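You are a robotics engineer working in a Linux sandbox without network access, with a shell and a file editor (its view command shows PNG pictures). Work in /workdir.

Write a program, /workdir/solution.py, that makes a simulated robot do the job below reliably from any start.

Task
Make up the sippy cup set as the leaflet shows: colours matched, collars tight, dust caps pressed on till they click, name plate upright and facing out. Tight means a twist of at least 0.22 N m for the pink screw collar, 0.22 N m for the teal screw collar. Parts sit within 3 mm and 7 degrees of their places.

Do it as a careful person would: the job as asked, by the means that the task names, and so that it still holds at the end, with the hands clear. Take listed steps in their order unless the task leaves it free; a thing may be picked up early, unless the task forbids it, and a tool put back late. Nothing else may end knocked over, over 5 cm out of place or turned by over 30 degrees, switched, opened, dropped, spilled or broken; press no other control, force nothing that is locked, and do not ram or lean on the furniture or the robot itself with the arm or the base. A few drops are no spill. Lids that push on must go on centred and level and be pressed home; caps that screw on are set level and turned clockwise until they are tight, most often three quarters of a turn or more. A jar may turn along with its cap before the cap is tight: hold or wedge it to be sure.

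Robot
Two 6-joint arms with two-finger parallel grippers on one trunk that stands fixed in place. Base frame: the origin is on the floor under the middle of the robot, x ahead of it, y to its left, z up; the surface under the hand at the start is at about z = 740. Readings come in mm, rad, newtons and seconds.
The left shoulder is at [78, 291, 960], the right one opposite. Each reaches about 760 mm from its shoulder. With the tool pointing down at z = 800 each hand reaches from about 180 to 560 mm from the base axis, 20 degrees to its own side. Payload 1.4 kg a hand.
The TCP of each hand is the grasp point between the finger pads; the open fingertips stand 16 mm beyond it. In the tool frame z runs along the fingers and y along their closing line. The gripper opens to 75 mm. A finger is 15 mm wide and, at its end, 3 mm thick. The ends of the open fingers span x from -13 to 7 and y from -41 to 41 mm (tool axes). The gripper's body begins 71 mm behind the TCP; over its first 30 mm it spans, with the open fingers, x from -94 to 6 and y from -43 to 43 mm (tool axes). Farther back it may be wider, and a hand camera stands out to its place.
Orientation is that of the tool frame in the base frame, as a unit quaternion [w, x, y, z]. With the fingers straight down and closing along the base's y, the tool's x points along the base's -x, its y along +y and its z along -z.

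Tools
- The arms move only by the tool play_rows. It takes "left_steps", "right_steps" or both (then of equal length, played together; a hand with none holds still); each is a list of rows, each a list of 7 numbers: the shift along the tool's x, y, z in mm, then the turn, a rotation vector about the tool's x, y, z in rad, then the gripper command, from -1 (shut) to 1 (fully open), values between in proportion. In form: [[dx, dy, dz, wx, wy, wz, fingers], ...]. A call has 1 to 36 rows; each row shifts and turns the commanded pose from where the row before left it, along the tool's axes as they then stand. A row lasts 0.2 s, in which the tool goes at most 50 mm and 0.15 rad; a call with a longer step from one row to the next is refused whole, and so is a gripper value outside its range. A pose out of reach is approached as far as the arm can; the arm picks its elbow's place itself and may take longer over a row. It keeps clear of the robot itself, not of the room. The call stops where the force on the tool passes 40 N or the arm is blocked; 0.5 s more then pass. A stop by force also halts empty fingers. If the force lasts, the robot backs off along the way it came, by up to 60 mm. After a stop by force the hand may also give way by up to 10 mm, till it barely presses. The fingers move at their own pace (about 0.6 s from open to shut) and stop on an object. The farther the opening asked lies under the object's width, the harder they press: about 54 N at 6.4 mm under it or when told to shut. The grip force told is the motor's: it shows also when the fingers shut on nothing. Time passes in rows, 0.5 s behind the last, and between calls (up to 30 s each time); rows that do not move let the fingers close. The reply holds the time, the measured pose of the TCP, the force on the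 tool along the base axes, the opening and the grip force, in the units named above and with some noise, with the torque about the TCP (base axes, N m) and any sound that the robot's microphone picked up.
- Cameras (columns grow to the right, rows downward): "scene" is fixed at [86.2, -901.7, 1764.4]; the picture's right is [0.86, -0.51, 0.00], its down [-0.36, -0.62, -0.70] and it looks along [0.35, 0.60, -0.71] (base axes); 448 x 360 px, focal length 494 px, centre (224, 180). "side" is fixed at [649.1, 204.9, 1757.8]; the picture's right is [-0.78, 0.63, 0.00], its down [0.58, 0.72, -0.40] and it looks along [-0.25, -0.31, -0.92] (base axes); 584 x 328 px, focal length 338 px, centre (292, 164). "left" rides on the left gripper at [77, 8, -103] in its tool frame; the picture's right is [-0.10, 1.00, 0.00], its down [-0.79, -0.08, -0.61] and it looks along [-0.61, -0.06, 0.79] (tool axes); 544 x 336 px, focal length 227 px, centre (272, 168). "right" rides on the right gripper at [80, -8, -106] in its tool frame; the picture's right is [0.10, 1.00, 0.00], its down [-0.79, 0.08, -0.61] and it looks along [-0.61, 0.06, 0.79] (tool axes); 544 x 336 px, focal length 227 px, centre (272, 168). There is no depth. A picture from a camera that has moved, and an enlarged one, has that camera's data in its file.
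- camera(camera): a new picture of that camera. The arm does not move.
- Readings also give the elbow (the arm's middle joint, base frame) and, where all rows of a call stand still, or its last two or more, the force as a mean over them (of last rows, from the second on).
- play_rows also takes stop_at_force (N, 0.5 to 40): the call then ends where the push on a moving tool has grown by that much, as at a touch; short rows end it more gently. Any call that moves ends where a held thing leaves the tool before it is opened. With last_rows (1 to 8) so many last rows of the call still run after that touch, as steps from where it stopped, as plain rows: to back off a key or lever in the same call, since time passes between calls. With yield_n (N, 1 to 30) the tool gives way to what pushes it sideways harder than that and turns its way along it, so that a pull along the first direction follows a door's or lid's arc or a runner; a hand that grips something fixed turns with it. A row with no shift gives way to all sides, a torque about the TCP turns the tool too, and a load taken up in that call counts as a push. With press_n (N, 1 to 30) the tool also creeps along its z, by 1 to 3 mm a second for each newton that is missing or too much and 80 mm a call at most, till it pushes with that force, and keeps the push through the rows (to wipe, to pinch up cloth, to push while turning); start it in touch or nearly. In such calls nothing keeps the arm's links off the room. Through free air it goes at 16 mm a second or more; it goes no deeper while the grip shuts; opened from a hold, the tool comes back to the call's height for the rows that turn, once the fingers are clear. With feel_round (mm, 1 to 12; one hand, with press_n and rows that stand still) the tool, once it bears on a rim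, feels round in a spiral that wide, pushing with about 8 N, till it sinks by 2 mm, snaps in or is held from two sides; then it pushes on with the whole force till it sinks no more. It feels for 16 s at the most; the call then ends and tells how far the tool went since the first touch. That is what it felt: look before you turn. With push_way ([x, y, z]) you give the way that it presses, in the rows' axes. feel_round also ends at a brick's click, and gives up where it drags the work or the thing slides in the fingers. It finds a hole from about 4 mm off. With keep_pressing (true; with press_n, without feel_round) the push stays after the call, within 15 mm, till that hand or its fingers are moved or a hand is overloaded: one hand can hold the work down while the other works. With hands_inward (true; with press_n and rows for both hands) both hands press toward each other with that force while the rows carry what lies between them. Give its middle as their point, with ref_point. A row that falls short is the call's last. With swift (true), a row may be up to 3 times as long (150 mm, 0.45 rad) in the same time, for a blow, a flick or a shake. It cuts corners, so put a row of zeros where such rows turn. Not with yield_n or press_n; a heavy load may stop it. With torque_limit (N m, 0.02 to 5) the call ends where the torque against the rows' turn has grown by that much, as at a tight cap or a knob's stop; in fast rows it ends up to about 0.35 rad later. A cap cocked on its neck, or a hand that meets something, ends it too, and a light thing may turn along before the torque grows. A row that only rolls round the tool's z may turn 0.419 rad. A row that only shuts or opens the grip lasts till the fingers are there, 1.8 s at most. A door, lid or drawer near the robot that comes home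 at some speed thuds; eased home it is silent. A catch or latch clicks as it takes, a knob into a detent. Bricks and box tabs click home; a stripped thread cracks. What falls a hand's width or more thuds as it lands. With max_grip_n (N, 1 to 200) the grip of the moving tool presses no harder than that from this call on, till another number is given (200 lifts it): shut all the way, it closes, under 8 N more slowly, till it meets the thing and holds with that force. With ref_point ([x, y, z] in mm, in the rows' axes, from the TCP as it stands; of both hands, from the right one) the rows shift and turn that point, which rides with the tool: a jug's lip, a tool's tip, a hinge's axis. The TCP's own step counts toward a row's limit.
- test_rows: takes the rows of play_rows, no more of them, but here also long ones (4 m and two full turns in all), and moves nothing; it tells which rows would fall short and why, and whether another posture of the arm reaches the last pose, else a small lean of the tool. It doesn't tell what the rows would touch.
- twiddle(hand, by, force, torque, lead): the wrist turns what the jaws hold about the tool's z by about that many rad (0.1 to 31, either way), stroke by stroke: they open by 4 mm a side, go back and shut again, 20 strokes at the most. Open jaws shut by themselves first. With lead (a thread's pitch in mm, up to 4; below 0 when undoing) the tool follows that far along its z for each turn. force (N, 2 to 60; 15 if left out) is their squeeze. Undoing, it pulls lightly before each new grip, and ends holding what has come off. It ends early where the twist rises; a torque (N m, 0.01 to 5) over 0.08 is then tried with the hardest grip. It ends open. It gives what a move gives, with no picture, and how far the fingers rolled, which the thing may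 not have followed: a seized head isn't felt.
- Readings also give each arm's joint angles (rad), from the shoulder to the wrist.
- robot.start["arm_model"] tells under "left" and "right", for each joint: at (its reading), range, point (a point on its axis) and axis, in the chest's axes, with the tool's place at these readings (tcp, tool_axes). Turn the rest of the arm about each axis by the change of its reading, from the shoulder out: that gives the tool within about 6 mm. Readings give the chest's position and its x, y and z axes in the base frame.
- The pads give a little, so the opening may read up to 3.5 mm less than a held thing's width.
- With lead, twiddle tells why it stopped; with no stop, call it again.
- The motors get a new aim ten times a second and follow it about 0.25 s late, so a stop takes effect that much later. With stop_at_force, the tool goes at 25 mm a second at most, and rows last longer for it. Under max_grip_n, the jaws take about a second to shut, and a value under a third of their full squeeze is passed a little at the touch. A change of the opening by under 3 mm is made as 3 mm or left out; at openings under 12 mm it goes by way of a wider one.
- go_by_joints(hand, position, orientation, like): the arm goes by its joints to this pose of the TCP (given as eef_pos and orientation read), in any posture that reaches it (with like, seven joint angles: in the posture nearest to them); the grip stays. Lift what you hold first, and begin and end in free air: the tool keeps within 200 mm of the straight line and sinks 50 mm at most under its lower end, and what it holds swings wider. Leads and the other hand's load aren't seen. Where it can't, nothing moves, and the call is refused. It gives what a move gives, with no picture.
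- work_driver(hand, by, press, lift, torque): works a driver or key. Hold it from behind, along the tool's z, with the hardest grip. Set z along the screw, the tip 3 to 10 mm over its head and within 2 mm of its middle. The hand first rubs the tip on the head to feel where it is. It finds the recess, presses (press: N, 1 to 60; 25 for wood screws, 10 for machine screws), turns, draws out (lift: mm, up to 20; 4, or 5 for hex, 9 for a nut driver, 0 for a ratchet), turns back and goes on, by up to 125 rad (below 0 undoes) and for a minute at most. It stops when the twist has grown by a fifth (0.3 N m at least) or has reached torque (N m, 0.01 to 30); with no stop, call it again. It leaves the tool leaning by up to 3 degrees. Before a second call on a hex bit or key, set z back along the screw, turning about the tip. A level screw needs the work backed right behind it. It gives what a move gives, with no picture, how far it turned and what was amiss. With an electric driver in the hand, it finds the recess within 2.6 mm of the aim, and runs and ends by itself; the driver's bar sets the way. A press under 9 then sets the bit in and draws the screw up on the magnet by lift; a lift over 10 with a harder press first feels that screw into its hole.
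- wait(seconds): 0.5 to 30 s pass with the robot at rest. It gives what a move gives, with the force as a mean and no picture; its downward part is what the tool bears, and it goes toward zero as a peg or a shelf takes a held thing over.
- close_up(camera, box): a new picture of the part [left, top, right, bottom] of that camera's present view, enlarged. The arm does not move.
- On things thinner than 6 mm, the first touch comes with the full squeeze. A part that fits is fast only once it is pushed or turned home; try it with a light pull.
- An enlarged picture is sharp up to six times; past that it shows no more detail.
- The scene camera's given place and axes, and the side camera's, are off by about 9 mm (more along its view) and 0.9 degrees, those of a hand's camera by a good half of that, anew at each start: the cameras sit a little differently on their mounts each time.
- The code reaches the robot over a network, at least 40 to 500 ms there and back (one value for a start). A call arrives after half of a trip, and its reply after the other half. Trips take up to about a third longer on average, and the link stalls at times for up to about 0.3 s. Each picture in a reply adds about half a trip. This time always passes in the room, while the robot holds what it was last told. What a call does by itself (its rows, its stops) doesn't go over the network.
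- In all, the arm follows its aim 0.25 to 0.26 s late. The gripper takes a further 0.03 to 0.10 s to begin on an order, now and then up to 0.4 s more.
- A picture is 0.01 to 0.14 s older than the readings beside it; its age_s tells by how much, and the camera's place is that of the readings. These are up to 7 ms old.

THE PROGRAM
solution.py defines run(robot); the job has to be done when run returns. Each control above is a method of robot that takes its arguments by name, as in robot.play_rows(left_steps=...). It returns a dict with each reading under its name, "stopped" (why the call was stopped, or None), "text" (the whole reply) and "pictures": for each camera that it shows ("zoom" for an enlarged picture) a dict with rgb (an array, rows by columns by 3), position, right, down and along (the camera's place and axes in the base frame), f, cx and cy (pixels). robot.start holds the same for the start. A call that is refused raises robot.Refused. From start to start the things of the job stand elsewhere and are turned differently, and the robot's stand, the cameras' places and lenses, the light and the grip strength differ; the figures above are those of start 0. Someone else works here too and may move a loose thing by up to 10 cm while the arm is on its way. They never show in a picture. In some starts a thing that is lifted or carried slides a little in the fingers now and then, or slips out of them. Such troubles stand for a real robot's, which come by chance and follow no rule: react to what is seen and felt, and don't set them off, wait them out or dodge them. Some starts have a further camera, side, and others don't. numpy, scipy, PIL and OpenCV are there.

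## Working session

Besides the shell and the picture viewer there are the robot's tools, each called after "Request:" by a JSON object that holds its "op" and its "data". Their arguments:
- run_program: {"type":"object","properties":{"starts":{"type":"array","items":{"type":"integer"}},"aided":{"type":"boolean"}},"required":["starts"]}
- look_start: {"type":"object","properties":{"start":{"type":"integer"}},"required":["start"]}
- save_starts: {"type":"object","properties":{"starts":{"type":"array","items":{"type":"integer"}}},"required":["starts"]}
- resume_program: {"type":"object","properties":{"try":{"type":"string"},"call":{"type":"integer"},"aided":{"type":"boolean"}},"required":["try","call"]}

Start 0 reads:
clock: 0.0
left_eef_pos: [299.1, 148.2, 972.6]
left_orientation: [0.0, 0.002, 1.0, -0.003]
left_contact_force: [-1.4, -0.4, -0.5]
left_moment: [0.01, 0.01, -0.01]
left_finger_gap: 75.0
left_grip_force: 0.1
left_joint angles: [0.489, 0.183, 0.0, 1.653, 1.3, 1.566, 0.485]
left_elbow: [120.1, 268.1, 1220.0]
right_eef_pos: [297.9, -150.5, 992.9]
right_orientation: [0.0, -0.002, 1.0, 0.004]
right_contact_force: [-1.1, 0.4, -0.2]
right_moment: [0.03, 0.0, -0.01]
right_finger_gap: 75.0
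right_grip_force: 0.0
right_joint angles: [0.485, 0.178, 0.0, 1.581, 1.381, 1.566, 0.482]
right_elbow: [119.2, -269.0, 1219.9]
chest position: [-0.2, 0.0, 960.0]
chest axes: [[1.0, 0.0, 0.0], [0.0, 1.0, 0.0], [0.0, 0.0, 1.0]]
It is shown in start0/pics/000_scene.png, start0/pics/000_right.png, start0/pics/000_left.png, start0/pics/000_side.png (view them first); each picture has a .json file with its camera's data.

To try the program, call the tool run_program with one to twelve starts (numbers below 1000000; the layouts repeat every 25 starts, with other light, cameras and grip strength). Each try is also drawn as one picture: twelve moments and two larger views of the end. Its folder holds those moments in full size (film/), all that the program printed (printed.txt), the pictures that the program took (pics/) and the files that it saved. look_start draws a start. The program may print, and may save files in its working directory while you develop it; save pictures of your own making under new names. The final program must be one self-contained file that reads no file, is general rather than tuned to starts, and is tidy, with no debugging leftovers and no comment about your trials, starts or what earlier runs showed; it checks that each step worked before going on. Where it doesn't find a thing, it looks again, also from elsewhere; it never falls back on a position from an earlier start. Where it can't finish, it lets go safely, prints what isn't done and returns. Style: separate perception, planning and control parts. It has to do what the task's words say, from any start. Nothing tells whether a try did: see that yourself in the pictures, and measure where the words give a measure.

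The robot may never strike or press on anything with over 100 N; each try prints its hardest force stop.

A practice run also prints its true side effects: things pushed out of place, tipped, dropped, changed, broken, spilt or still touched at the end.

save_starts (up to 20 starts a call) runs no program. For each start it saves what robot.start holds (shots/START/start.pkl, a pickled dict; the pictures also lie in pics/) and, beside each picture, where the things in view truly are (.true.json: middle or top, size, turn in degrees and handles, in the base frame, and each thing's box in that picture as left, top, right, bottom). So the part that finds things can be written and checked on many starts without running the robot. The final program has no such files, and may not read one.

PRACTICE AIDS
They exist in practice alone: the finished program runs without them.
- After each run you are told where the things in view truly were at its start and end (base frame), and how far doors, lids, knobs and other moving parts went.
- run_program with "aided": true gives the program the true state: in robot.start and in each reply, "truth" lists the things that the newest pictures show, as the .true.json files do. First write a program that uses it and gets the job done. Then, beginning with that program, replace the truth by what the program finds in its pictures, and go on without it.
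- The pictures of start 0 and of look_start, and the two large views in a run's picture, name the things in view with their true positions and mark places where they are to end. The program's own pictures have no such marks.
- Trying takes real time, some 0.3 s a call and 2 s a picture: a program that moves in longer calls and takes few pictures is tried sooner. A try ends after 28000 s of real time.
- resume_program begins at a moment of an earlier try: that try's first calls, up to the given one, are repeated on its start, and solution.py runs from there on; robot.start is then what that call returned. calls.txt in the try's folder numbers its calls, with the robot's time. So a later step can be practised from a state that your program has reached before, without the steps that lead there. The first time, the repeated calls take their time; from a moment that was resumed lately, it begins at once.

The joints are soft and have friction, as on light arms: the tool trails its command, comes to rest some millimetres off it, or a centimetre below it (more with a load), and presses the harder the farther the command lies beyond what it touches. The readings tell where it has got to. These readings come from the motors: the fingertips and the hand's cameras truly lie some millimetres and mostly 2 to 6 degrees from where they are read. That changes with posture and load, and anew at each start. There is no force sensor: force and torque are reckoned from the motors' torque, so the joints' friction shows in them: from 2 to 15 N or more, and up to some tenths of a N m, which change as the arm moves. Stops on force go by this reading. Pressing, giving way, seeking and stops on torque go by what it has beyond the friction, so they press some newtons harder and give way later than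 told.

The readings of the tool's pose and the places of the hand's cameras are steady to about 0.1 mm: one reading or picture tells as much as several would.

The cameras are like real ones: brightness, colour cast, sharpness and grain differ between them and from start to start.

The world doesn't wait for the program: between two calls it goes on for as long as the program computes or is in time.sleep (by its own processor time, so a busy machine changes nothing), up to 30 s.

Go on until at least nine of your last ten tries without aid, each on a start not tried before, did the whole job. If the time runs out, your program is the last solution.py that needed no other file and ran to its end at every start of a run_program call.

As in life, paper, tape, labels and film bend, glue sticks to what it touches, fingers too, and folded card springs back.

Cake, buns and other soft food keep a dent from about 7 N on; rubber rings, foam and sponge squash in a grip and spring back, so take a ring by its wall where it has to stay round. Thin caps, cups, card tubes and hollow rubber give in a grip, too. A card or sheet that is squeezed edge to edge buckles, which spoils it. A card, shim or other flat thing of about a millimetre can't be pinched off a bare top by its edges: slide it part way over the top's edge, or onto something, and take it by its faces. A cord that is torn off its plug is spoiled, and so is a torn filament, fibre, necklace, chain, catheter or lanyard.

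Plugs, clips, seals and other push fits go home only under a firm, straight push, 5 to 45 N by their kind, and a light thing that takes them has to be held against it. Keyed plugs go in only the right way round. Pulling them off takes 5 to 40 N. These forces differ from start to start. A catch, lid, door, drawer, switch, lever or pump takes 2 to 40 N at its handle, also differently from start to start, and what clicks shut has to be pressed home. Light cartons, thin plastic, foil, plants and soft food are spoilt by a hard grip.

```bash
cd /workdir; ls -laR . | head -50; cat start0/pics/*.json; nproc; free -g; python3 -V; pip list 2>/dev/null
```

```text
.:
total 16
drwxr-xr-x  4 agent agent 4096 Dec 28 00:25 .
drwxr-xr-x 22 root  root  4096 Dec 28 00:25 ..
drwxr-xr-x  2 agent agent 4096 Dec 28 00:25 pics
drwxr-xr-x  3 agent agent 4096 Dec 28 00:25 start0

./pics:
total 8
drwxr-xr-x 2 agent agent 4096 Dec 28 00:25 .
drwxr-xr-x 4 agent agent 4096 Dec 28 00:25 ..

./start0:
total 12
drwxr-xr-x 3 agent agent 4096 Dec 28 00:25 .
drwxr-xr-x 4 agent agent 4096 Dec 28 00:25 ..
drwxr-xr-x 2 agent agent 4096 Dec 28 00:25 pics

./start0/pics:
total 1164
drwxr-xr-x 2 agent agent   4096 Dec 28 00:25 .
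drwxr-xr-x 3 agent agent   4096 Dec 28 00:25 ..
-rw-r--r-- 1 agent agent    198 Jan  1  1970 000_left.json
-rw-r--r-- 1 agent agent 273251 Jan  1  1970 000_left.png
-rw-r--r-- 1 agent agent    195 Jan  1  1970 000_right.json
-rw-r--r-- 1 agent agent 288833 Jan  1  1970 000_right.png
-rw-r--r-- 1 agent agent    193 Jan  1  1970 000_scene.json
-rw-r--r-- 1 agent agent 268004 Jan  1  1970 000_scene.png
-rw-r--r-- 1 agent agent    196 Jan  1  1970 000_side.json
-rw-r--r-- 1 agent agent 329918 Jan  1  1970 000_side.png
{"position": [222.6, 157.5, 1076.3], "right": [0.1023, 0.9947, -0.0065], "down": [0.7861, -0.0769, 0.6133], "along": [0.6096, -0.0678, -0.7898], "f": 227.1, "cx": 272.0, "cy": 168.0, "age_s": 0.037}{"position": [219.6, -158.6, 1098.2], "right": [-0.0998, 0.995, 0.0063], "down": [0.7865, 0.075, 0.6129], "along": [0.6094, 0.0662, -0.7901], "f": 227.1, "cx": 272.0, "cy": 168.0, "age_s": 0.049}{"position": [86.2, -901.7, 1764.4], "right": [0.8622, -0.5066, 0.0], "down": [-0.3618, -0.6157, -0.7], "along": [0.3547, 0.6035, -0.7141], "f": 494.5, "cx": 224.0, "cy": 180.0, "age_s": 0.077}{"position": [649.1, 204.9, 1757.8], "right": [-0.7793, 0.6267, 0.0], "down": [0.5752, 0.7152, -0.3971], "along": [-0.2488, -0.3094, -0.9178], "f": 337.9, "cx": 292.0, "cy": 164.0, "age_s": 0.058}2
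               total        used        free      shared  buff/cache   available
Mem:               3           0           3           0           0           3
Swap:              0           0           0
Python 3.13.15
```

View /workdir/start0/pics/000_scene.png

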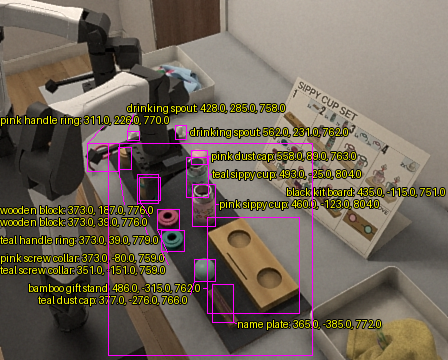

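View /workdir/start0/pics/000_right.png

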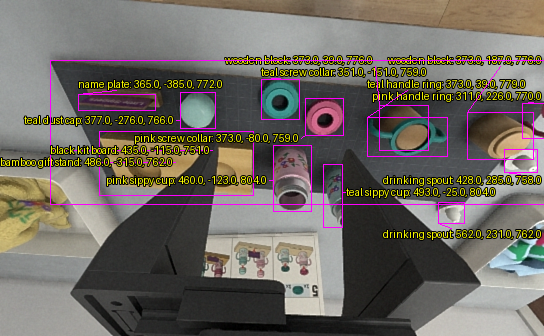

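View /workdir/start0/pics/000_left.png

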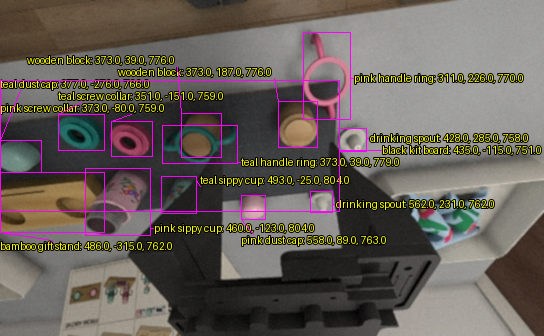

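View /workdir/start0/pics/000_side.png

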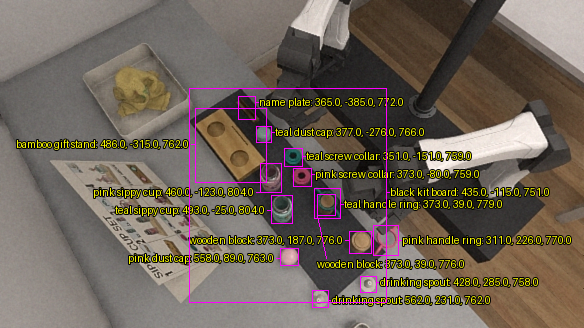

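Request:
{"op": "save_starts", "data": {"starts": [0,1,2,3,4,5,6,7,8,9,10,11,12,13,14,15,16,17,18,19]}}

```text
shots/0: start.pkl, pics/000_scene.true.json, pics/000_right.true.json, pics/000_left.true.json, pics/000_side.true.json
shots/1: start.pkl, pics/000_scene.true.json, pics/000_right.true.json, pics/000_left.true.json, pics/000_side.true.json
shots/2: start.pkl, pics/000_scene.true.json, pics/000_right.true.json, pics/000_left.true.json, pics/000_side.true.json
shots/3: start.pkl, pics/000_scene.true.json, pics/000_right.true.json, pics/000_left.true.json, pics/000_side.true.json
shots/4: start.pkl, pics/000_scene.true.json, pics/000_right.true.json, pics/000_left.true.json, pics/000_side.true.json
shots/5: start.pkl, pics/000_scene.true.json, pics/000_right.true.json, pics/000_left.true.json, pics/000_side.true.json
shots/6: start.pkl, pics/000_scene.true.json, pics/000_right.true.json, pics/000_left.true.json, pics/000_side.true.json
shots/7: start.pkl, pics/000_scene.true.json, pics/000_right.true.json, pics/000_left.true.json, pics/000_side.true.json
shots/8: start.pkl, pics/000_scene.true.json, pics/000_right.true.json, pics/000_left.true.json, pics/000_side.true.json
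shots/9: start.pkl, pics/000_scene.true.json, pics/000_right.true.json, pics/000_left.true.json, pics/000_side.true.json
shots/10: start.pkl, pics/000_scene.true.json, pics/000_right.true.json, pics/000_left.true.json, pics/000_side.true.json
shots/11: start.pkl, pics/000_scene.true.json, pics/000_right.true.json, pics/000_left.true.json, pics/000_side.true.json
shots/12: start.pkl, pics/000_scene.true.json, pics/000_right.true.json, pics/000_left.true.json, pics/000_side.true.json
shots/13: start.pkl, pics/000_scene.true.json, pics/000_right.true.json, pics/000_left.true.json, pics/000_side.true.json
shots/14: start.pkl, pics/000_scene.true.json, pics/000_right.true.json, pics/000_left.true.json, pics/000_side.true.json
shots/15: start.pkl, pics/000_scene.true.json, pics/000_right.true.json, pics/000_left.true.json, pics/000_side.true.json
shots/16: start.pkl, pics/000_scene.true.json, pics/000_right.true.json, pics/000_left.true.json, pics/000_side.true.json
shots/17: start.pkl, pics/000_scene.true.json, pics/000_right.true.json, pics/000_left.true.json, pics/000_side.true.json
shots/18: start.pkl, pics/000_scene.true.json, pics/000_right.true.json, pics/000_left.true.json, pics/000_side.true.json
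shots/19: start.pkl, pics/000_scene.true.json, pics/000_right.true.json, pics/000_left.true.json, pics/000_side.true.json
```

```bash
cd /workdir; ls shots shots/0 shots/0/pics; cat shots/0/pics/*scene.true.json; python3 -c "
import numpy, scipy, cv2, PIL; print(numpy.__version__, scipy.__version__, cv2.__version__, PIL.__version__)
import pickle
d=pickle.load(open('shots/0/start.pkl','rb'))
for k,v in d.items():
    if k!='pictures': print(k, ':', v)
for k,v in d['pictures'].items(): print(k,{a:(b if a!='rgb' else b.shape) for a,b in v.items()})
"; python3 -c "import matplotlib"; python3 -c "import torch"; python3 -c "import sklearn"; python3 -c "import numba"; which gcc g++ cc
```

```text
shots:
0
1
10
11
12
13
14
15
16
17
18
19
2
3
4
5
6
7
8
9

shots/0:
pics
start.pkl

shots/0/pics:
000_left.json
000_left.png
000_left.true.json
000_right.json
000_right.png
000_right.true.json
000_scene.json
000_scene.png
000_scene.true.json
000_side.json
000_side.png
000_side.true.json
{"time_s": 0.0, "things": [{"name": "bamboo gift stand", "centre": [486.0, -315.0, 762.0], "size": [250.0, 105.0, 26.0], "yaw": -90.0, "tilt": 0, "foot_top_z": [749.0, 775.0], "box": [207, 217, 299, 313]}, {"name": "pink sippy cup", "centre": [460.0, -123.0, 804.0], "size": [58.0, 58.0, 110.0], "yaw": -122.0, "tilt": 0, "foot_top_z": [749.0, 859.0], "box": [192, 184, 215, 226]}, {"name": "pink handle ring", "centre": [311.0, 226.0, 770.0], "size": [114.0, 58.0, 54.0], "yaw": 11.0, "tilt": 6, "foot_top_z": [738.0, 803.0], "box": [87, 143, 119, 171]}, {"name": "drinking spout", "centre": [428.0, 285.0, 758.0], "size": [44.0, 44.0, 36.0], "yaw": 126.0, "tilt": 0, "foot_top_z": [740.0, 776.0], "box": [127, 131, 139, 140]}, {"name": "teal sippy cup", "centre": [493.0, -25.0, 804.0], "size": [58.0, 58.0, 110.0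], "yaw": -90.0, "tilt": 0, "foot_top_z": [749.0, 859.0], "box": [186, 157, 208, 197]}, {"name": "teal handle ring", "centre": [373.0, 39.0, 779.0], "size": [114.0, 58.0, 54.0], "yaw": -90.0, "tilt": 0, "foot_top_z": [752.0, 806.0], "box": [137, 174, 158, 203]}, {"name": "drinking spout", "centre": [562.0, 231.0, 762.0], "size": [44.0, 44.0, 36.0], "yaw": -21.0, "tilt": 18, "foot_top_z": [736.0, 788.0], "box": [175, 125, 186, 139]}, {"name": "name plate", "centre": [365.0, -385.0, 772.0], "size": [90.0, 3.0, 46.0], "yaw": -90.0, "tilt": 0, "foot_top_z": [749.0, 795.0], "box": [212, 284, 233, 322]}, {"name": "pink screw collar", "centre": [373.0, -80.0, 759.0], "size": [56.0, 56.0, 21.0], "yaw": 90.0, "tilt": 0, "foot_top_z": [749.0, 770.0], "box": [157, 209, 179, 229]}, {"name": "pink dust cap", "centre": [558.0, 89.0, 763.0], "size": [48.0, 48.0, 34.0], "yaw": 143.0, "tilt": 16, "foot_top_z": [737.0, 789.0], "box": [191, 150, 207, 164]}, {"name": "teal screw collar", "centre": [351.0, -151.0, 759.0], "size": [56.0, 56.0, 21.0], "yaw": 4.0, "tilt": 0, "foot_top_z": [749.0, 770.0], "box": [161, 230, 184, 251]}, {"name": "teal dust cap", "centre": [377.0, -276.0, 766.0], "size": [48.0, 48.0, 34.0], "yaw": 78.0, "tilt": 0, "foot_top_z": [749.0, 783.0], "box": [194, 259, 215, 281]}, {"name": "wooden block", "centre": [373.0, 187.0, 776.0], "size": [54.0, 54.0, 54.0], "yaw": -90.0, "tilt": 0, "foot_top_z": [749.0, 803.0], "box": [118, 147, 131, 169]}, {"name": "wooden block", "centre": [373.0, 39.0, 776.0], "size": [54.0, 54.0, 54.0], "yaw": -90.0, "tilt": 0, "foot_top_z": [749.0, 803.0], "box": [139, 177, 160, 200]}, {"name": "black kit board", "centre": [435.0, -115.0, 751.0], "size": [740.0, 220.0, 23.0], "yaw": -90.0, "tilt": 0, "foot_top_z": [740.0, 763.0], "box": [108,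 143, 312, 355]}]}2.3.5 1.16.1 4.12.0 12.3.0
stopped : None
text : clock: 0.0
left_eef_pos: [299.1, 148.2, 972.6]
left_orientation: [0.0, 0.002, 1.0, -0.003]
left_contact_force: [-1.4, -0.4, -0.5]
left_moment: [0.01, 0.01, -0.01]
left_finger_gap: 75.0
left_grip_force: 0.1
left_joint angles: [0.489, 0.183, 0.0, 1.653, 1.3, 1.566, 0.485]
left_elbow: [120.1, 268.1, 1220.0]
right_eef_pos: [297.9, -150.5, 992.9]
right_orientation: [0.0, -0.002, 1.0, 0.004]
right_contact_force: [-1.1, 0.4, -0.2]
right_moment: [0.03, 0.0, -0.01]
right_finger_gap: 75.0
right_grip_force: 0.0
right_joint angles: [0.485, 0.178, 0.0, 1.581, 1.381, 1.566, 0.482]
right_elbow: [119.2, -269.0, 1219.9]
chest position: [-0.2, 0.0, 960.0]
chest axes: [[1.0, 0.0, 0.0], [0.0, 1.0, 0.0], [0.0, 0.0, 1.0]]
clock : 0.0
left_eef_pos : [299.1, 148.2, 972.6]
left_orientation : [0.0, 0.002, 1.0, -0.003]
left_contact_force : [-1.4, -0.4, -0.5]
left_moment : [0.01, 0.01, -0.01]
left_finger_gap : 75.0
left_grip_force : 0.1
left_joint angles : [0.489, 0.183, 0.0, 1.653, 1.3, 1.566, 0.485]
left_elbow : [120.1, 268.1, 1220.0]
right_eef_pos : [297.9, -150.5, 992.9]
right_orientation : [0.0, -0.002, 1.0, 0.004]
right_contact_force : [-1.1, 0.4, -0.2]
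right_moment : [0.03, 0.0, -0.01]
right_finger_gap : 75.0
right_grip_force : 0.0
right_joint angles : [0.485, 0.178, 0.0, 1.581, 1.381, 1.566, 0.482]
right_elbow : [119.2, -269.0, 1219.9]
chest position : [-0.2, 0.0, 960.0]
chest axes : [[1.0, 0.0, 0.0], [0.0, 1.0, 0.0], [0.0, 0.0, 1.0]]
arm_model : {'left': {'at': [0.48939, 0.18413, 0.0, 1.65352, 1.3001, 1.56504, 0.48538], 'range': [[-2.58309, 3.01942], [-1.53589, 2.05949], [0.0, 0.0], [0.03491, 3.05433], [-1.53589, 1.53589], [0.03491, 3.10669], [-2.05949, 2.05949]], 'point': [[60.0, 300.0, -40.9], [77.6, 290.6, 0.0], [77.6, 290.6, 0.0], [120.3, 267.9, 259.5], [342.8, 149.3, 252.8], [378.0, 130.6, 179.0], [343.1, 149.0, 143.5]], 'axis': [[0.0, 0.0, -1.0], [0.4701, 0.8826, 0.0], [0.0, 0.0, 0.0], [0.4701, 0.8826, 0.0], [0.4701, 0.8826, 0.0], [0.8826, -0.4701, 0.0039], [-0.0007, 0.0069, 1.0]], 'slides': [False, False, False, False, False, False, False], 'tcp': [299.2, 148.2, 12.5], 'tool_axes': [[-1.0, 0.004, -0.0007], [0.004, 1.0, -0.0069], [0.0007, -0.0069, -1.0]]}, 'right': {'at': [0.48538, 0.17733, 0.0, 1.58057, 1.38073, 1.56521, 0.48206], 'range': [[-2.58309, 3.01942], [-1.53589, 2.05949], [0.0, 0.0], [0.03491, 3.05433], [-1.53589, 1.53589], [0.03491, 3.10669], [-2.05949, 2.05949]], 'point': [[60.0, -300.0, -40.9], [77.7, -290.6, 0.0], [77.7, -290.6, 0.0], [118.9, -268.9, 259.9], [341.7, -151.4, 273.2], [376.8, -132.9, 199.4], [341.9, -151.1, 163.9]], 'axis': [[0.0, 0.0, 1.0], [-0.4665, 0.8845, 0.0], [0.0, 0.0, 0.0], [-0.4665, 0.8845, 0.0], [-0.4665, 0.8845, 0.0], [-0.8845, -0.4665, -0.003], [0.0, 0.0064, -1.0]], 'slides': [False, False, False, False, False, False, False], 'tcp': [297.9, -150.4, 32.9], 'tool_axes': [[-1.0, -0.0032, 0.0], [-0.0032, 1.0, 0.0064], [0.0, 0.0064, -1.0]]}}
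scene {'position': array([  86.2, -901.7, 1764.4]), 'right': array([ 0.8622, -0.5066,  0.    ]), 'down': array([-0.3618, -0.6157, -0.7   ]), 'along': array([ 0.3547,  0.6035, -0.7141]), 'f': 494.5, 'cx': 224.0, 'cy': 180.0, 'age_s': 0.077, 'rgb': (360, 448, 3)}
right {'position': array([ 219.6, -158.6, 1098.2]), 'right': array([-0.0998,  0.995 ,  0.0063]), 'down': array([0.7865, 0.075 , 0.6129]), 'along': array([ 0.6094,  0.0662, -0.7901]), 'f': 227.1, 'cx': 272.0, 'cy': 168.0, 'age_s': 0.049, 'rgb': (336, 544, 3)}
left {'position': array([ 222.6,  157.5, 1076.3]), 'right': array([ 0.1023,  0.9947, -0.0065]), 'down': array([ 0.7861, -0.0769,  0.6133]), 'along': array([ 0.6096, -0.0678, -0.7898]), 'f': 227.1, 'cx': 272.0, 'cy': 168.0, 'age_s': 0.037, 'rgb': (336, 544, 3)}
side {'position': array([ 649.1,  204.9, 1757.8]), 'right': array([-0.7793,  0.6267,  0.    ]), 'down': array([ 0.5752,  0.7152, -0.3971]), 'along': array([-0.2488, -0.3094, -0.9178]), 'f': 337.9, 'cx': 292.0, 'cy': 164.0, 'age_s': 0.058, 'rgb': (328, 584, 3)}Traceback (most recent call last):
  File "<string>", line 1, in <module>
    import matplotlib
ModuleNotFoundError: No module named 'matplotlib'
Traceback (most recent call last):
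  File "<string>", line 1, in <module>
    import torch
ModuleNotFoundError: No module named 'torch'
Traceback (most recent call last):
  File "<string>", line 1, in <module>
    import sklearn
ModuleNotFoundError: No module named 'sklearn'
Traceback (most recent call last):
  File "<string>", line 1, in <module>
    import numba
ModuleNotFoundError: No module named 'numba'
which: no gcc in (/usr/local/sbin:/usr/local/bin:/usr/sbin:/usr/bin:/sbin:/bin)
which: no g++ in (/usr/local/sbin:/usr/local/bin:/usr/sbin:/usr/bin:/sbin:/bin)
which: no cc in (/usr/local/sbin:/usr/local/bin:/usr/sbin:/usr/bin:/sbin:/bin)
```

Request:
{"op": "save_starts", "data": {"starts": [20,21,22,23,24,25,26,27,28,29,30,31,32,33,34,35,36,37,38,39]}}

```text
shots/20: start.pkl, pics/000_scene.true.json, pics/000_right.true.json, pics/000_left.true.json, pics/000_side.true.json
shots/21: start.pkl, pics/000_scene.true.json, pics/000_right.true.json, pics/000_left.true.json, pics/000_side.true.json
shots/22: start.pkl, pics/000_scene.true.json, pics/000_right.true.json, pics/000_left.true.json, pics/000_side.true.json
shots/23: start.pkl, pics/000_scene.true.json, pics/000_right.true.json, pics/000_left.true.json, pics/000_side.true.json
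shots/24: start.pkl, pics/000_scene.true.json, pics/000_right.true.json, pics/000_left.true.json, pics/000_side.true.json
shots/25: start.pkl, pics/000_scene.true.json, pics/000_right.true.json, pics/000_left.true.json, pics/000_side.true.json
shots/26: start.pkl, pics/000_scene.true.json, pics/000_right.true.json, pics/000_left.true.json, pics/000_side.true.json
shots/27: start.pkl, pics/000_scene.true.json, pics/000_right.true.json, pics/000_left.true.json, pics/000_side.true.json
shots/28: start.pkl, pics/000_scene.true.json, pics/000_right.true.json, pics/000_left.true.json, pics/000_side.true.json
shots/29: start.pkl, pics/000_scene.true.json, pics/000_right.true.json, pics/000_left.true.json, pics/000_side.true.json
shots/30: start.pkl, pics/000_scene.true.json, pics/000_right.true.json, pics/000_left.true.json, pics/000_side.true.json
shots/31: start.pkl, pics/000_scene.true.json, pics/000_right.true.json, pics/000_left.true.json, pics/000_side.true.json
shots/32: start.pkl, pics/000_scene.true.json, pics/000_right.true.json, pics/000_left.true.json, pics/000_side.true.json
shots/33: start.pkl, pics/000_scene.true.json, pics/000_right.true.json, pics/000_left.true.json, pics/000_side.true.json
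shots/34: start.pkl, pics/000_scene.true.json, pics/000_right.true.json, pics/000_left.true.json, pics/000_side.true.json
shots/35: start.pkl, pics/000_scene.true.json, pics/000_right.true.json, pics/000_left.true.json, pics/000_side.true.json
shots/36: start.pkl, pics/000_scene.true.json, pics/000_right.true.json, pics/000_left.true.json, pics/000_side.true.json
shots/37: start.pkl, pics/000_scene.true.json, pics/000_right.true.json, pics/000_left.true.json, pics/000_side.true.json
shots/38: start.pkl, pics/000_scene.true.json, pics/000_right.true.json, pics/000_left.true.json, pics/000_side.true.json
shots/39: start.pkl, pics/000_scene.true.json, pics/000_right.true.json, pics/000_left.true.json, pics/000_side.true.json
```

```bash
cd /workdir; mkdir -p dev tmp; cat > dev/lib0.py <<'E'
import json,pickle,glob,numpy as np,cv2
def truth(s):
    T={}
    for f in glob.glob(f'/workdir/shots/{s}/pics/*.true.json'):
        for t in json.load(open(f))['things']:
            T[(t['name'],tuple(t['centre']))]=t
    return sorted(T.values(),key=lambda t:t['name'])
def start(s): return pickle.load(open(f'/workdir/shots/{s}/start.pkl','rb'))
E
python3 -c "
import sys; sys.path.insert(0,'dev')
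from lib0 import *
for s in range(8):
    d=start(s)
    print('---',s,list(d['pictures']),d['left_eef_pos'],d['right_eef_pos'],d['chest position'])
    for t in truth(s): print('  ',t['name'],t['centre'],t['size'],t['yaw'],t['tilt'],t['foot_top_z'],[k for k in t if k not in ('name','centre','size','yaw','tilt','foot_top_z','box')])
"
```

```text
--- 0 ['scene', 'right', 'left', 'side'] [299.1, 148.2, 972.6] [297.9, -150.5, 992.9] [-0.2, 0.0, 960.0]
   bamboo gift stand [486.0, -315.0, 762.0] [250.0, 105.0, 26.0] -90.0 0 [749.0, 775.0] []
   black kit board [435.0, -115.0, 751.0] [740.0, 220.0, 23.0] -90.0 0 [740.0, 763.0] []
   drinking spout [428.0, 285.0, 758.0] [44.0, 44.0, 36.0] 126.0 0 [740.0, 776.0] []
   drinking spout [562.0, 231.0, 762.0] [44.0, 44.0, 36.0] -21.0 18 [736.0, 788.0] []
   name plate [365.0, -385.0, 772.0] [90.0, 3.0, 46.0] -90.0 0 [749.0, 795.0] []
   pink dust cap [558.0, 89.0, 763.0] [48.0, 48.0, 34.0] 143.0 16 [737.0, 789.0] []
   pink handle ring [311.0, 226.0, 770.0] [114.0, 58.0, 54.0] 11.0 6 [738.0, 803.0] []
   pink screw collar [373.0, -80.0, 759.0] [56.0, 56.0, 21.0] 90.0 0 [749.0, 770.0] []
   pink sippy cup [460.0, -123.0, 804.0] [58.0, 58.0, 110.0] -122.0 0 [749.0, 859.0] []
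   teal dust cap [377.0, -276.0, 766.0] [48.0, 48.0, 34.0] 78.0 0 [749.0, 783.0] []
   teal handle ring [373.0, 39.0, 779.0] [114.0, 58.0, 54.0] -90.0 0 [752.0, 806.0] []
   teal screw collar [351.0, -151.0, 759.0] [56.0, 56.0, 21.0] 4.0 0 [749.0, 770.0] []
   teal sippy cup [493.0, -25.0, 804.0] [58.0, 58.0, 110.0] -90.0 0 [749.0, 859.0] []
   wooden block [373.0, 187.0, 776.0] [54.0, 54.0, 54.0] -90.0 0 [749.0, 803.0] []
   wooden block [373.0, 39.0, 776.0] [54.0, 54.0, 54.0] -90.0 0 [749.0, 803.0] []
--- 1 ['scene', 'right', 'left', 'side'] [307.9, 129.5, 1010.3] [301.0, -145.3, 972.4] [0.2, 0.2, 959.9]
   bamboo gift stand [536.0, -265.0, 762.0] [250.0, 105.0, 26.0] -90.0 0 [749.0, 775.0] []
   black kit board [485.0, -65.0, 751.0] [740.0, 220.0, 23.0] -90.0 0 [740.0, 763.0] []
   drinking spout [606.0, 311.0, 763.0] [44.0, 44.0, 36.0] 58.0 24 [735.0, 792.0] []
   drinking spout [637.0, 176.0, 758.0] [44.0, 44.0, 36.0] 133.0 0 [740.0, 776.0] []
   name plate [415.0, -335.0, 772.0] [90.0, 3.0, 46.0] -90.0 0 [749.0, 795.0] []
   pink dust cap [543.0, 110.0, 766.0] [48.0, 48.0, 34.0] 90.0 0 [749.0, 783.0] []
   pink handle ring [408.0, 269.0, 761.0] [114.0, 58.0, 54.0] 15.0 54 [717.0, 806.0] []
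   pink screw collar [445.0, -40.0, 759.0] [56.0, 56.0, 21.0] -60.0 0 [749.0, 770.0] []
   pink sippy cup [543.0, -65.0, 804.0] [58.0, 58.0, 110.0] -90.0 0 [749.0, 859.0] []
   teal dust cap [350.0, -303.0, 761.0] [48.0, 48.0, 34.0] 154.0 11 [738.0, 784.0] []
   teal handle ring [423.0, 89.0, 779.0] [114.0, 58.0, 54.0] -90.0 0 [752.0, 806.0] []
   teal screw collar [389.0, -139.0, 759.0] [56.0, 56.0, 21.0] 31.0 0 [749.0, 770.0] []
   teal sippy cup [543.0, 25.0, 804.0] [58.0, 58.0, 110.0] -90.0 0 [749.0, 859.0] []
   wooden block [423.0, 89.0, 776.0] [54.0, 54.0, 54.0] -90.0 0 [749.0, 803.0] []
   wooden block [423.0, 237.0, 776.0] [54.0, 54.0, 54.0] -90.0 0 [749.0, 803.0] []
--- 2 ['scene', 'right', 'left', 'side'] [325.5, 222.8, 1012.4] [319.1, -100.1, 972.5] [0.1, 0.2, 959.9]
   bamboo gift stand [536.0, -215.0, 762.0] [250.0, 105.0, 26.0] -90.0 0 [749.0, 775.0] []
   black kit board [485.0, -15.0, 751.0] [740.0, 220.0, 23.0] -90.0 0 [740.0, 763.0] []
   drinking spout [640.0, 331.0, 758.0] [44.0, 44.0, 36.0] 115.0 0 [740.0, 776.0] []
   drinking spout [548.0, 321.0, 767.0] [44.0, 44.0, 36.0] -5.0 0 [749.0, 785.0] []
   name plate [415.0, -285.0, 772.0] [90.0, 3.0, 46.0] -90.0 0 [749.0, 795.0] []
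   pink dust cap [559.0, 158.0, 766.0] [48.0, 48.0, 34.0] 144.0 0 [749.0, 783.0] []
   pink handle ring [373.0, 370.0, 766.0] [114.0, 58.0, 54.0] -4.0 0 [739.0, 793.0] []
   pink screw collar [467.0, 19.0, 759.0] [56.0, 56.0, 21.0] -91.0 0 [749.0, 770.0] []
   pink sippy cup [543.0, -15.0, 804.0] [58.0, 58.0, 110.0] -90.0 0 [749.0, 859.0] []
   teal dust cap [395.0, -193.0, 766.0] [48.0, 48.0, 34.0] 160.0 0 [749.0, 783.0] []
   teal handle ring [423.0, 139.0, 779.0] [114.0, 58.0, 54.0] -90.0 0 [752.0, 806.0] []
   teal screw collar [407.0, -97.0, 759.0] [56.0, 56.0, 21.0] -9.0 0 [749.0, 770.0] []
   teal sippy cup [543.0, 75.0, 804.0] [58.0, 58.0, 110.0] -90.0 0 [749.0, 859.0] []
   wooden block [423.0, 287.0, 776.0] [54.0, 54.0, 54.0] -90.0 0 [749.0, 803.0] []
   wooden block [423.0, 139.0, 776.0] [54.0, 54.0, 54.0] -90.0 0 [749.0, 803.0] []
--- 3 ['scene', 'right', 'left', 'side'] [296.5, 152.8, 1026.1] [284.3, -423.1, 969.9] [-0.1, -0.1, 960.0]
   bamboo gift stand [536.0, -165.0, 762.0] [250.0, 105.0, 26.0] -90.0 0 [749.0, 775.0] []
   black kit board [485.0, 35.0, 751.0] [740.0, 220.0, 23.0] -90.0 0 [740.0, 763.0] []
   drinking spout [608.0, 262.0, 763.0] [44.0, 44.0, 36.0] -92.0 22 [738.0, 788.0] []
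   drinking spout [508.0, 336.0, 767.0] [44.0, 44.0, 36.0] 53.0 0 [749.0, 785.0] []
   name plate [415.0, -235.0, 772.0] [90.0, 3.0, 46.0] -90.0 0 [749.0, 795.0] []
   pink dust cap [501.0, 211.0, 766.0] [48.0, 48.0, 34.0] 44.0 0 [749.0, 783.0] []
   pink handle ring [569.0, 439.0, 766.0] [114.0, 58.0, 54.0] 179.0 0 [739.0, 793.0] []
   pink screw collar [448.0, 68.0, 759.0] [56.0, 56.0, 21.0] 60.0 0 [749.0, 770.0] []
   pink sippy cup [589.0, 43.0, 804.0] [58.0, 58.0, 110.0] -112.0 0 [749.0, 859.0] []
   teal dust cap [389.0, -117.0, 766.0] [48.0, 48.0, 34.0] -149.0 0 [749.0, 783.0] []
   teal handle ring [423.0, 189.0, 779.0] [114.0, 58.0, 54.0] -90.0 0 [752.0, 806.0] []
   teal screw collar [423.0, -20.0, 759.0] [56.0, 56.0, 21.0] 90.0 0 [749.0, 770.0] []
   teal sippy cup [543.0, 125.0, 804.0] [58.0, 58.0, 110.0] -90.0 0 [749.0, 859.0] []
   wooden block [423.0, 189.0, 776.0] [54.0, 54.0, 54.0] -90.0 0 [749.0, 803.0] []
   wooden block [423.0, 337.0, 776.0] [54.0, 54.0, 54.0] -90.0 0 [749.0, 803.0] []Traceback (most recent call last):
  File "<string>", line 7, in <module>
    for t in truth(s): print('  ',t['name'],t['centre'],t['size'],t['yaw'],t['tilt'],t['foot_top_z'],[k for k in t if k not in ('name','centre','size','yaw','tilt','foot_top_z','box')])
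                                                        ~^^^^^^^^
KeyError: 'size'
```

```bash
cd /workdir; grep -o '{"name[^}]*}' shots/4/pics/*scene.true.json | head -30; cat > dev/lib0.py <<'E'
import json,pickle,glob,numpy as np,cv2
def truth(s):
    T={}
    for f in glob.glob(f'/workdir/shots/{s}/pics/*.true.json'):
        for t in json.load(open(f))['things']:
            T[(t['name'],tuple(t.get('centre',t.get('top',()))))]=t
    return sorted(T.values(),key=lambda t:t['name'])
def start(s): return pickle.load(open(f'/workdir/shots/{s}/start.pkl','rb'))
E
python3 -c "
import sys; sys.path.insert(0,'dev')
from lib0 import *
for s in range(4,5):
    d=start(s)
    for t in truth(s): print(t)
"
```

```text
{"name": "bamboo gift stand", "centre": [542.0, -325.0, 762.0], "size": [250.0, 105.0, 26.0], "yaw": -90.0, "tilt": 0, "foot_top_z": [749.0, 775.0], "box": [90, 108, 151, 180]}
{"name": "pink sippy cup", "centre": [551.0, -125.0, 804.0], "size": [58.0, 58.0, 110.0], "yaw": -90.0, "tilt": 0, "foot_top_z": [749.0, 859.0], "box": [125, 162, 151, 200]}
{"name": "pink handle ring", "centre": [589.0, 188.0, 770.0], "size": [114.0, 58.0, 54.0], "yaw": 162.0, "tilt": 6, "foot_top_z": [738.0, 803.0], "box": [150, 275, 198, 301]}
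{"name": "drinking spout", "centre": [405.0, 292.0, 758.0], "size": [44.0, 44.0, 36.0], "yaw": 152.0, "tilt": 0, "foot_top_z": [740.0, 776.0], "box": [254, 286, 273, 305]}
{"name": "teal sippy cup", "centre": [551.0, -35.0, 804.0], "size": [58.0, 58.0, 110.0], "yaw": -90.0, "tilt": 0, "foot_top_z": [749.0, 859.0], "box": [137, 187, 164, 226]}
{"name": "teal handle ring", "centre": [432.0, 30.0, 779.0], "size": [114.0, 58.0, 54.0], "yaw": -90.0, "tilt": 0, "foot_top_z": [752.0, 806.0], "box": [192, 192, 214, 230]}
{"name": "drinking spout", "centre": [594.0, 286.0, 758.0], "size": [44.0, 44.0, 36.0], "yaw": -84.0, "tilt": 0, "foot_top_z": [740.0, 776.0], "box": [182, 322, 201, 343]}
{"name": "name plate", "centre": [421.0, -394.0, 772.0], "size": [90.0, 3.0, 46.0], "yaw": -90.0, "tilt": 0, "foot_top_z": [749.0, 795.0], "box": [140, 98, 153, 123]}
{"name": "pink screw collar", "centre": [411.0, -98.0, 759.0], "size": [56.0, 56.0, 21.0], "yaw": -161.0, "tilt": 0, "foot_top_z": [749.0, 770.0], "box": [180, 169, 200, 188]}
{"name": "pink dust cap", "centre": [505.0, 64.0, 766.0], "size": [48.0, 48.0, 34.0], "yaw": -180.0, "tilt": 0, "foot_top_z": [749.0, 783.0], "box": [175, 226, 194, 247]}
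{"name": "teal screw collar", "centre": [395.0, -199.0, 759.0], "size": [56.0, 56.0, 21.0], "yaw": 90.0, "tilt": 0, "foot_top_z": [749.0, 770.0], "box": [171, 144, 190, 162]}
{"name": "teal dust cap", "centre": [349.0, -413.0, 757.0], "size": [48.0, 48.0, 34.0], "yaw": 39.0, "tilt": 0, "foot_top_z": [740.0, 774.0], "box": [158, 97, 173, 113]}
{"name": "wooden block", "centre": [433.0, 178.0, 776.0], "size": [54.0, 54.0, 54.0], "yaw": -90.0, "tilt": 0, "foot_top_z": [749.0, 803.0], "box": [219, 243, 241, 272]}
{'name': 'bamboo gift stand', 'centre': [542.0, -325.0, 762.0], 'size': [250.0, 105.0, 26.0], 'yaw': -90.0, 'tilt': 0, 'foot_top_z': [749.0, 775.0], 'box': [0, 212, 27, 250]}
{'name': 'drinking spout', 'centre': [405.0, 292.0, 758.0], 'size': [44.0, 44.0, 36.0], 'yaw': 152.0, 'tilt': 0, 'foot_top_z': [740.0, 776.0], 'box': [181, 144, 204, 165]}
{'name': 'drinking spout', 'centre': [594.0, 286.0, 758.0], 'size': [44.0, 44.0, 36.0], 'yaw': -84.0, 'tilt': 0, 'foot_top_z': [740.0, 776.0], 'box': [217, 208, 227, 226]}
{'name': 'name plate', 'centre': [421.0, -394.0, 772.0], 'size': [90.0, 3.0, 46.0], 'yaw': -90.0, 'tilt': 0, 'foot_top_z': [749.0, 795.0]}
{'name': 'pink dust cap', 'centre': [505.0, 64.0, 766.0], 'size': [48.0, 48.0, 34.0], 'yaw': -180.0, 'tilt': 0, 'foot_top_z': [749.0, 783.0], 'box': [95, 195, 124, 218]}
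{'name': 'pink handle ring', 'centre': [589.0, 188.0, 770.0], 'size': [114.0, 58.0, 54.0], 'yaw': 162.0, 'tilt': 6, 'foot_top_z': [738.0, 803.0]}
{'name': 'pink screw collar', 'centre': [411.0, -98.0, 759.0], 'size': [56.0, 56.0, 21.0], 'yaw': -161.0, 'tilt': 0, 'foot_top_z': [749.0, 770.0], 'box': [0, 171, 30, 196]}
{'name': 'pink sippy cup', 'centre': [551.0, -125.0, 804.0], 'size': [58.0, 58.0, 110.0], 'yaw': -90.0, 'tilt': 0, 'foot_top_z': [749.0, 859.0], 'box': [0, 217, 64, 272]}
{'name': 'teal dust cap', 'centre': [349.0, -413.0, 757.0], 'size': [48.0, 48.0, 34.0], 'yaw': 39.0, 'tilt': 0, 'foot_top_z': [740.0, 774.0]}
{'name': 'teal handle ring', 'centre': [432.0, 30.0, 779.0], 'size': [114.0, 58.0, 54.0], 'yaw': -90.0, 'tilt': 0, 'foot_top_z': [752.0, 806.0], 'box': [35, 179, 98, 211]}
{'name': 'teal screw collar', 'centre': [395.0, -199.0, 759.0], 'size': [56.0, 56.0, 21.0], 'yaw': 90.0, 'tilt': 0, 'foot_top_z': [749.0, 770.0]}
{'name': 'teal sippy cup', 'centre': [551.0, -35.0, 804.0], 'size': [58.0, 58.0, 110.0], 'yaw': -90.0, 'tilt': 0, 'foot_top_z': [749.0, 859.0], 'box': [41, 213, 98, 268]}
{'name': 'wooden block', 'centre': [433.0, 178.0, 776.0], 'size': [54.0, 54.0, 54.0], 'yaw': -90.0, 'tilt': 0, 'foot_top_z': [749.0, 803.0], 'box': [118, 162, 158, 198]}
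```

```bash
cd /workdir; python3 -c "
import sys; sys.path.insert(0,'dev')
from lib0 import *
for s in range(40):
    d=start(s)
    print(s,list(d['pictures']),[ (v['rgb'].shape[:2],v['f']) for v in d['pictures'].values()], d['left_eef_pos'],d['right_eef_pos'])
    for t in truth(s):
        if 'size' not in t or 'centre' not in t: print('   ',t)
"; cat shots/4/pics/*side.true.json | head -c 1500
```

```text
0 ['scene', 'right', 'left', 'side'] [((360, 448), 494.5), ((336, 544), 227.1), ((336, 544), 227.1), ((328, 584), 337.9)] [299.1, 148.2, 972.6] [297.9, -150.5, 992.9]
1 ['scene', 'right', 'left', 'side'] [((360, 448), 385.1), ((336, 544), 227.1), ((336, 544), 227.1), ((328, 584), 441.1)] [307.9, 129.5, 1010.3] [301.0, -145.3, 972.4]
2 ['scene', 'right', 'left', 'side'] [((360, 448), 367.1), ((336, 544), 227.1), ((336, 544), 227.1), ((328, 584), 447.0)] [325.5, 222.8, 1012.4] [319.1, -100.1, 972.5]
3 ['scene', 'right', 'left', 'side'] [((360, 448), 455.9), ((336, 544), 227.1), ((336, 544), 227.1), ((328, 584), 450.6)] [296.5, 152.8, 1026.1] [284.3, -423.1, 969.9]
    {'name': 'yellow t-shirt', 'centre': [671.0, -531.0, 778.0], 'corners': [[586.0, -595.0, 753.0], [733.0, -613.0, 758.0], [767.0, -485.0, 747.0], [636.0, -417.0, 752.0]], 'top_z': 860.0, 'own_corners': [[575.0, -563.0, 747.0], [667.0, -566.0, 745.0], [740.0, -603.0, 748.0], [637.0, -436.0, 745.0]], 'lies_open': 0.23, 'neck': [766.0, -491.0, 755.0], 'box': [0, 229, 76, 293]}
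4 ['scene', 'right', 'left', 'side'] [((360, 448), 392.9), ((336, 544), 227.1), ((336, 544), 227.1), ((328, 584), 430.9)] [260.0, 458.7, 1010.3] [259.5, -462.0, 972.2]
5 ['scene', 'right', 'left', 'side'] [((360, 448), 388.4), ((336, 544), 227.1), ((336, 544), 227.1), ((328, 584), 311.1)] [325.0, 225.8, 994.9] [264.9, -69.0, 972.4]
6 ['scene', 'right', 'left', 'side'] [((360, 448), 376.1), ((336, 544), 227.1), ((336, 544), 227.1), ((328, 584), 450.6)] [293.8, 158.5, 1030.1] [276.6, -437.8, 970.8]
7 ['scene', 'right', 'left', 'side'] [((360, 448), 380.4), ((336, 544), 227.1), ((336, 544), 227.1), ((328, 584), 335.4)] [302.2, 144.0, 972.3] [309.8, -127.5, 972.6]
8 ['scene', 'right', 'left', 'side'] [((360, 448), 345.5), ((336, 544), 227.1), ((336, 544), 227.1), ((328, 584), 450.6)] [311.1, 118.0, 973.7] [237.1, -487.7, 1007.3]
9 ['scene', 'right', 'left', 'side'] [((360, 448), 399.2), ((336, 544), 227.1), ((336, 544), 227.1), ((328, 584), 450.6)] [260.9, 461.1, 971.5] [301.5, -145.4, 972.4]
10 ['scene', 'right', 'left', 'side'] [((360, 448), 494.5), ((336, 544), 227.1), ((336, 544), 227.1), ((328, 584), 450.6)] [313.2, 116.9, 972.4] [335.8, -208.1, 972.4]
11 ['scene', 'right', 'left', 'side'] [((360, 448), 431.8), ((336, 544), 227.1), ((336, 544), 227.1), ((328, 584), 284.5)] [319.3, 97.7, 972.7] [289.4, -166.5, 1014.9]
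12 ['scene', 'right', 'left', 'side'] [((360, 448), 358.2), ((336, 544), 227.1), ((336, 544), 227.1), ((328, 584), 442.0)] [279.0, 433.3, 971.2] [294.6, -157.0, 972.7]
13 ['scene', 'right', 'left', 'side'] [((360, 448), 494.5), ((336, 544), 227.1), ((336, 544), 227.1), ((328, 584), 361.5)] [321.7, 90.1, 972.7] [306.9, -133.1, 998.1]
14 ['scene', 'right', 'left', 'side'] [((360, 448), 366.5), ((336, 544), 227.1), ((336, 544), 227.1), ((328, 584), 450.6)] [289.4, 166.3, 1005.6] [305.6, -131.8, 972.9]
15 ['scene', 'right', 'left', 'side'] [((360, 448), 433.9), ((336, 544), 227.1), ((336, 544), 227.1), ((328, 584), 360.8)] [273.2, 24.5, 992.8] [319.5, -232.3, 972.5]
16 ['scene', 'right', 'left', 'side'] [((360, 448), 373.3), ((336, 544), 227.1), ((336, 544), 227.1), ((328, 584), 421.7)] [321.8, 91.6, 972.7] [345.9, -193.7, 972.5]
17 ['scene', 'right', 'left', 'side'] [((360, 448), 494.5), ((336, 544), 227.1), ((336, 544), 227.1), ((328, 584), 434.0)] [321.7, 88.1, 972.6] [315.3, -237.8, 1018.0]
18 ['scene', 'right', 'left', 'side'] [((360, 448), 358.5), ((336, 544), 227.1), ((336, 544), 227.1), ((328, 584), 450.6)] [269.4, 42.1, 972.6] [304.0, -252.2, 972.4]
19 ['scene', 'right', 'left', 'side'] [((360, 448), 403.8), ((336, 544), 227.1), ((336, 544), 227.1), ((328, 584), 450.6)] [324.8, 226.5, 998.4] [279.8, -430.3, 970.7]
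20 ['scene', 'right', 'left', 'side'] [((360, 448), 346.0), ((336, 544), 227.1), ((336, 544), 227.1), ((328, 584), 450.6)] [314.5, 113.7, 972.5] [313.9, -113.1, 972.8]
21 ['scene', 'right', 'left', 'side'] [((360, 448), 403.9), ((336, 544), 227.1), ((336, 544), 227.1), ((328, 584), 339.9)] [334.6, 212.5, 972.2] [268.7, -55.0, 972.3]
22 ['scene', 'right', 'left', 'side'] [((360, 448), 494.5), ((336, 544), 227.1), ((336, 544), 227.1), ((328, 584), 450.6)] [288.8, 414.7, 970.8] [311.1, -242.7, 995.2]
23 ['scene', 'right', 'left', 'side'] [((360, 448), 408.7), ((336, 544), 227.1), ((336, 544), 227.1), ((328, 584), 419.1)] [267.9, 60.4, 972.2] [287.7, -169.3, 1011.1]
24 ['scene', 'right', 'left', 'side'] [((360, 448), 430.5), ((336, 544), 227.1), ((336, 544), 227.1), ((328, 584), 450.6)] [321.8, 229.2, 1002.7] [279.1, -434.1, 970.1]
25 ['scene', 'right', 'left', 'side'] [((360, 448), 416.5), ((336, 544), 227.1), ((336, 544), 227.1), ((328, 584), 380.8)] [300.7, 148.6, 972.3] [298.3, -150.0, 972.3]
26 ['scene', 'right', 'left', 'side'] [((360, 448), 375.4), ((336, 544), 227.1), ((336, 544), 227.1), ((328, 584), 302.2)] [300.0, 148.6, 972.2] [301.2, -143.9, 1005.9]
27 ['scene', 'right', 'left', 'side'] [((360, 448), 337.9), ((336, 544), 227.1), ((336, 544), 227.1), ((328, 584), 450.6)] [336.9, 208.0, 972.4] [280.0, -432.7, 971.2]
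28 ['scene', 'right', 'left', 'side'] [((360, 448), 380.8), ((336, 544), 227.1), ((336, 544), 227.1), ((328, 584), 306.5)] [341.6, 263.9, 972.2] [267.3, -61.5, 995.8]
29 ['scene', 'right', 'left', 'side'] [((360, 448), 373.3), ((336, 544), 227.1), ((336, 544), 227.1), ((328, 584), 347.8)] [317.9, 105.9, 972.4] [300.9, -145.6, 972.4]
30 ['scene', 'right', 'left', 'side'] [((360, 448), 434.9), ((336, 544), 227.1), ((336, 544), 227.1), ((328, 584), 353.9)] [344.4, 195.3, 972.2] [282.7, -427.7, 970.0]
    {'name': 'yellow t-shirt', 'centre': [671.0, -531.0, 778.0], 'corners': [[586.0, -594.0, 753.0], [733.0, -613.0, 758.0], [767.0, -485.0, 747.0], [636.0, -417.0, 752.0]], 'top_z': 860.0, 'own_corners': [[575.0, -563.0, 747.0], [667.0, -566.0, 745.0], [740.0, -603.0, 748.0], [637.0, -435.0, 745.0]], 'lies_open': 0.23, 'neck': [766.0, -490.0, 755.0], 'box': [0, 227, 52, 285]}
31 ['scene', 'right', 'left', 'side'] [((360, 448), 494.5), ((336, 544), 227.1), ((336, 544), 227.1), ((328, 584), 395.2)] [242.1, 481.9, 1024.7] [276.1, -437.9, 970.6]
32 ['scene', 'right', 'left', 'side'] [((360, 448), 393.4), ((336, 544), 227.1), ((336, 544), 227.1), ((328, 584), 450.6)] [262.8, 453.9, 1006.1] [306.4, -132.3, 972.6]
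33 ['scene', 'right', 'left', 'side'] [((360, 448), 494.5), ((336, 544), 227.1), ((336, 544), 227.1), ((328, 584), 450.6)] [268.7, 52.4, 1010.5] [337.0, -205.3, 973.7]
34 ['scene', 'right', 'left', 'side'] [((360, 448), 353.6), ((336, 544), 227.1), ((336, 544), 227.1), ((328, 584), 395.8)] [297.6, 150.4, 1026.8] [313.3, -118.5, 972.4]
35 ['scene', 'right', 'left', 'side'] [((360, 448), 382.8), ((336, 544), 227.1), ((336, 544), 227.1), ((328, 584), 450.6)] [304.9, 135.1, 972.6] [288.5, -168.5, 996.0]
36 ['scene', 'right', 'left', 'side'] [((360, 448), 382.8), ((336, 544), 227.1), ((336, 544), 227.1), ((328, 584), 450.6)] [265.3, 63.0, 972.5] [333.7, -210.9, 972.5]
37 ['scene', 'right', 'left', 'side'] [((360, 448), 394.0), ((336, 544), 227.1), ((336, 544), 227.1), ((328, 584), 450.6)] [319.6, 99.8, 972.5] [335.9, -207.2, 972.6]
38 ['scene', 'right', 'left', 'side'] [((360, 448), 494.5), ((336, 544), 227.1), ((336, 544), 227.1), ((328, 584), 450.6)] [319.9, 99.1, 972.6] [341.2, -198.0, 972.4]
39 ['scene', 'right', 'left', 'side'] [((360, 448), 424.5), ((336, 544), 227.1), ((336, 544), 227.1), ((328, 584), 334.7)] [295.4, 154.9, 999.6] [317.1, -101.1, 972.8]
{"time_s": 0.0, "things": [{"name": "bamboo gift stand", "centre": [542.0, -325.0, 762.0], "size": [250.0, 105.0, 26.0], "yaw": -90.0, "tilt": 0, "foot_top_z": [749.0, 775.0], "box": [382, 141, 484, 199]}, {"name": "pink sippy cup", "centre": [551.0, -125.0, 804.0], "size": [58.0, 58.0, 110.0], "yaw": -90.0, "tilt": 0, "foot_top_z": [749.0, 859.0], "box": [346, 129, 373, 165]}, {"name": "pink handle ring", "centre": [589.0, 188.0, 770.0], "size": [114.0, 58.0, 54.0], "yaw": 162.0, "tilt": 6, "foot_top_z": [738.0, 803.0], "box": [234, 101, 258, 137]}, {"name": "drinking spout", "centre": [405.0, 292.0, 758.0], "size": [44.0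, 44.0, 36.0], "yaw": 152.0, "tilt": 0, "foot_top_z": [740.0, 776.0], "box": [184, 169, 201, 186]}, {"name": "teal sippy cup", "centre": [551.0, -35.0, 804.0], "size": [58.0, 58.0, 110.0], "yaw": -90.0, "tilt": 0, "foot_top_z": [749.0, 859.0], "box": [313, 123, 338, 158]}, {"name": "teal handle ring", "centre": [432.0, 30.0, 779.0], "size": [114.0, 58.0, 54.0], "yaw": -90.0, "tilt": 0, "foot_top_z": [752.0, 806.0], "box": [270, 167, 314, 190]}, {"name": "drinking spout", "centre": [594.0, 286.0, 758.0], "size": [44.0, 44.0, 36.0], "yaw": -84.0, "tilt": 0, "foot_top_z": [740.0, 776.0], "box": [205, 108, 221, 123]}, {"name": "name plate", "centre": [421.0, -394.0, 772.0], "size": [90.0, 3.0, 46.0], "yaw": -90.0, "tilt": 0, "foot_top_z": [749.0, 795.0], "box": [439, 211, 481, 223]}, {"name": "pink screw collar", "centre": [411.0, -98.0, 759.0], "size": [56.0, 5
```

Request:
{"op": "look_start", "data": {"start": 1}}

```text
clock: 0.0
left_eef_pos: [307.9, 129.5, 1010.3]
left_orientation: [0.0, 0.003, 1.0, -0.003]
left_contact_force: [-0.8, 0.5, -0.2]
left_moment: [-0.01, -0.02, -0.01]
left_finger_gap: 75.0
left_grip_force: 0.2
left_joint angles: [0.527, 0.258, 0.0, 1.412, 1.468, 1.566, 0.522]
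left_elbow: [136.1, 255.9, 1214.9]
right_eef_pos: [301.0, -145.3, 972.4]
right_orientation: [0.001, -0.002, 1.0, 0.003]
right_contact_force: [-0.8, -0.3, -0.7]
right_moment: [0.01, -0.02, -0.02]
right_finger_gap: 75.0
right_grip_force: 0.1
right_joint angles: [0.496, 0.195, 0.0, 1.641, 1.302, 1.566, 0.492]
right_elbow: [123.0, -265.9, 1218.9]
chest position: [0.2, 0.2, 959.9]
chest axes: [[1.0, 0.0, 0.0], [0.0, 1.0, 0.0], [0.0, 0.0, 1.0]]
pictures: runs/003_start1/pics/000_scene.png, runs/003_start1/pics/000_right.png, runs/003_start1/pics/000_left.png, runs/003_start1/pics/000_side.png
```

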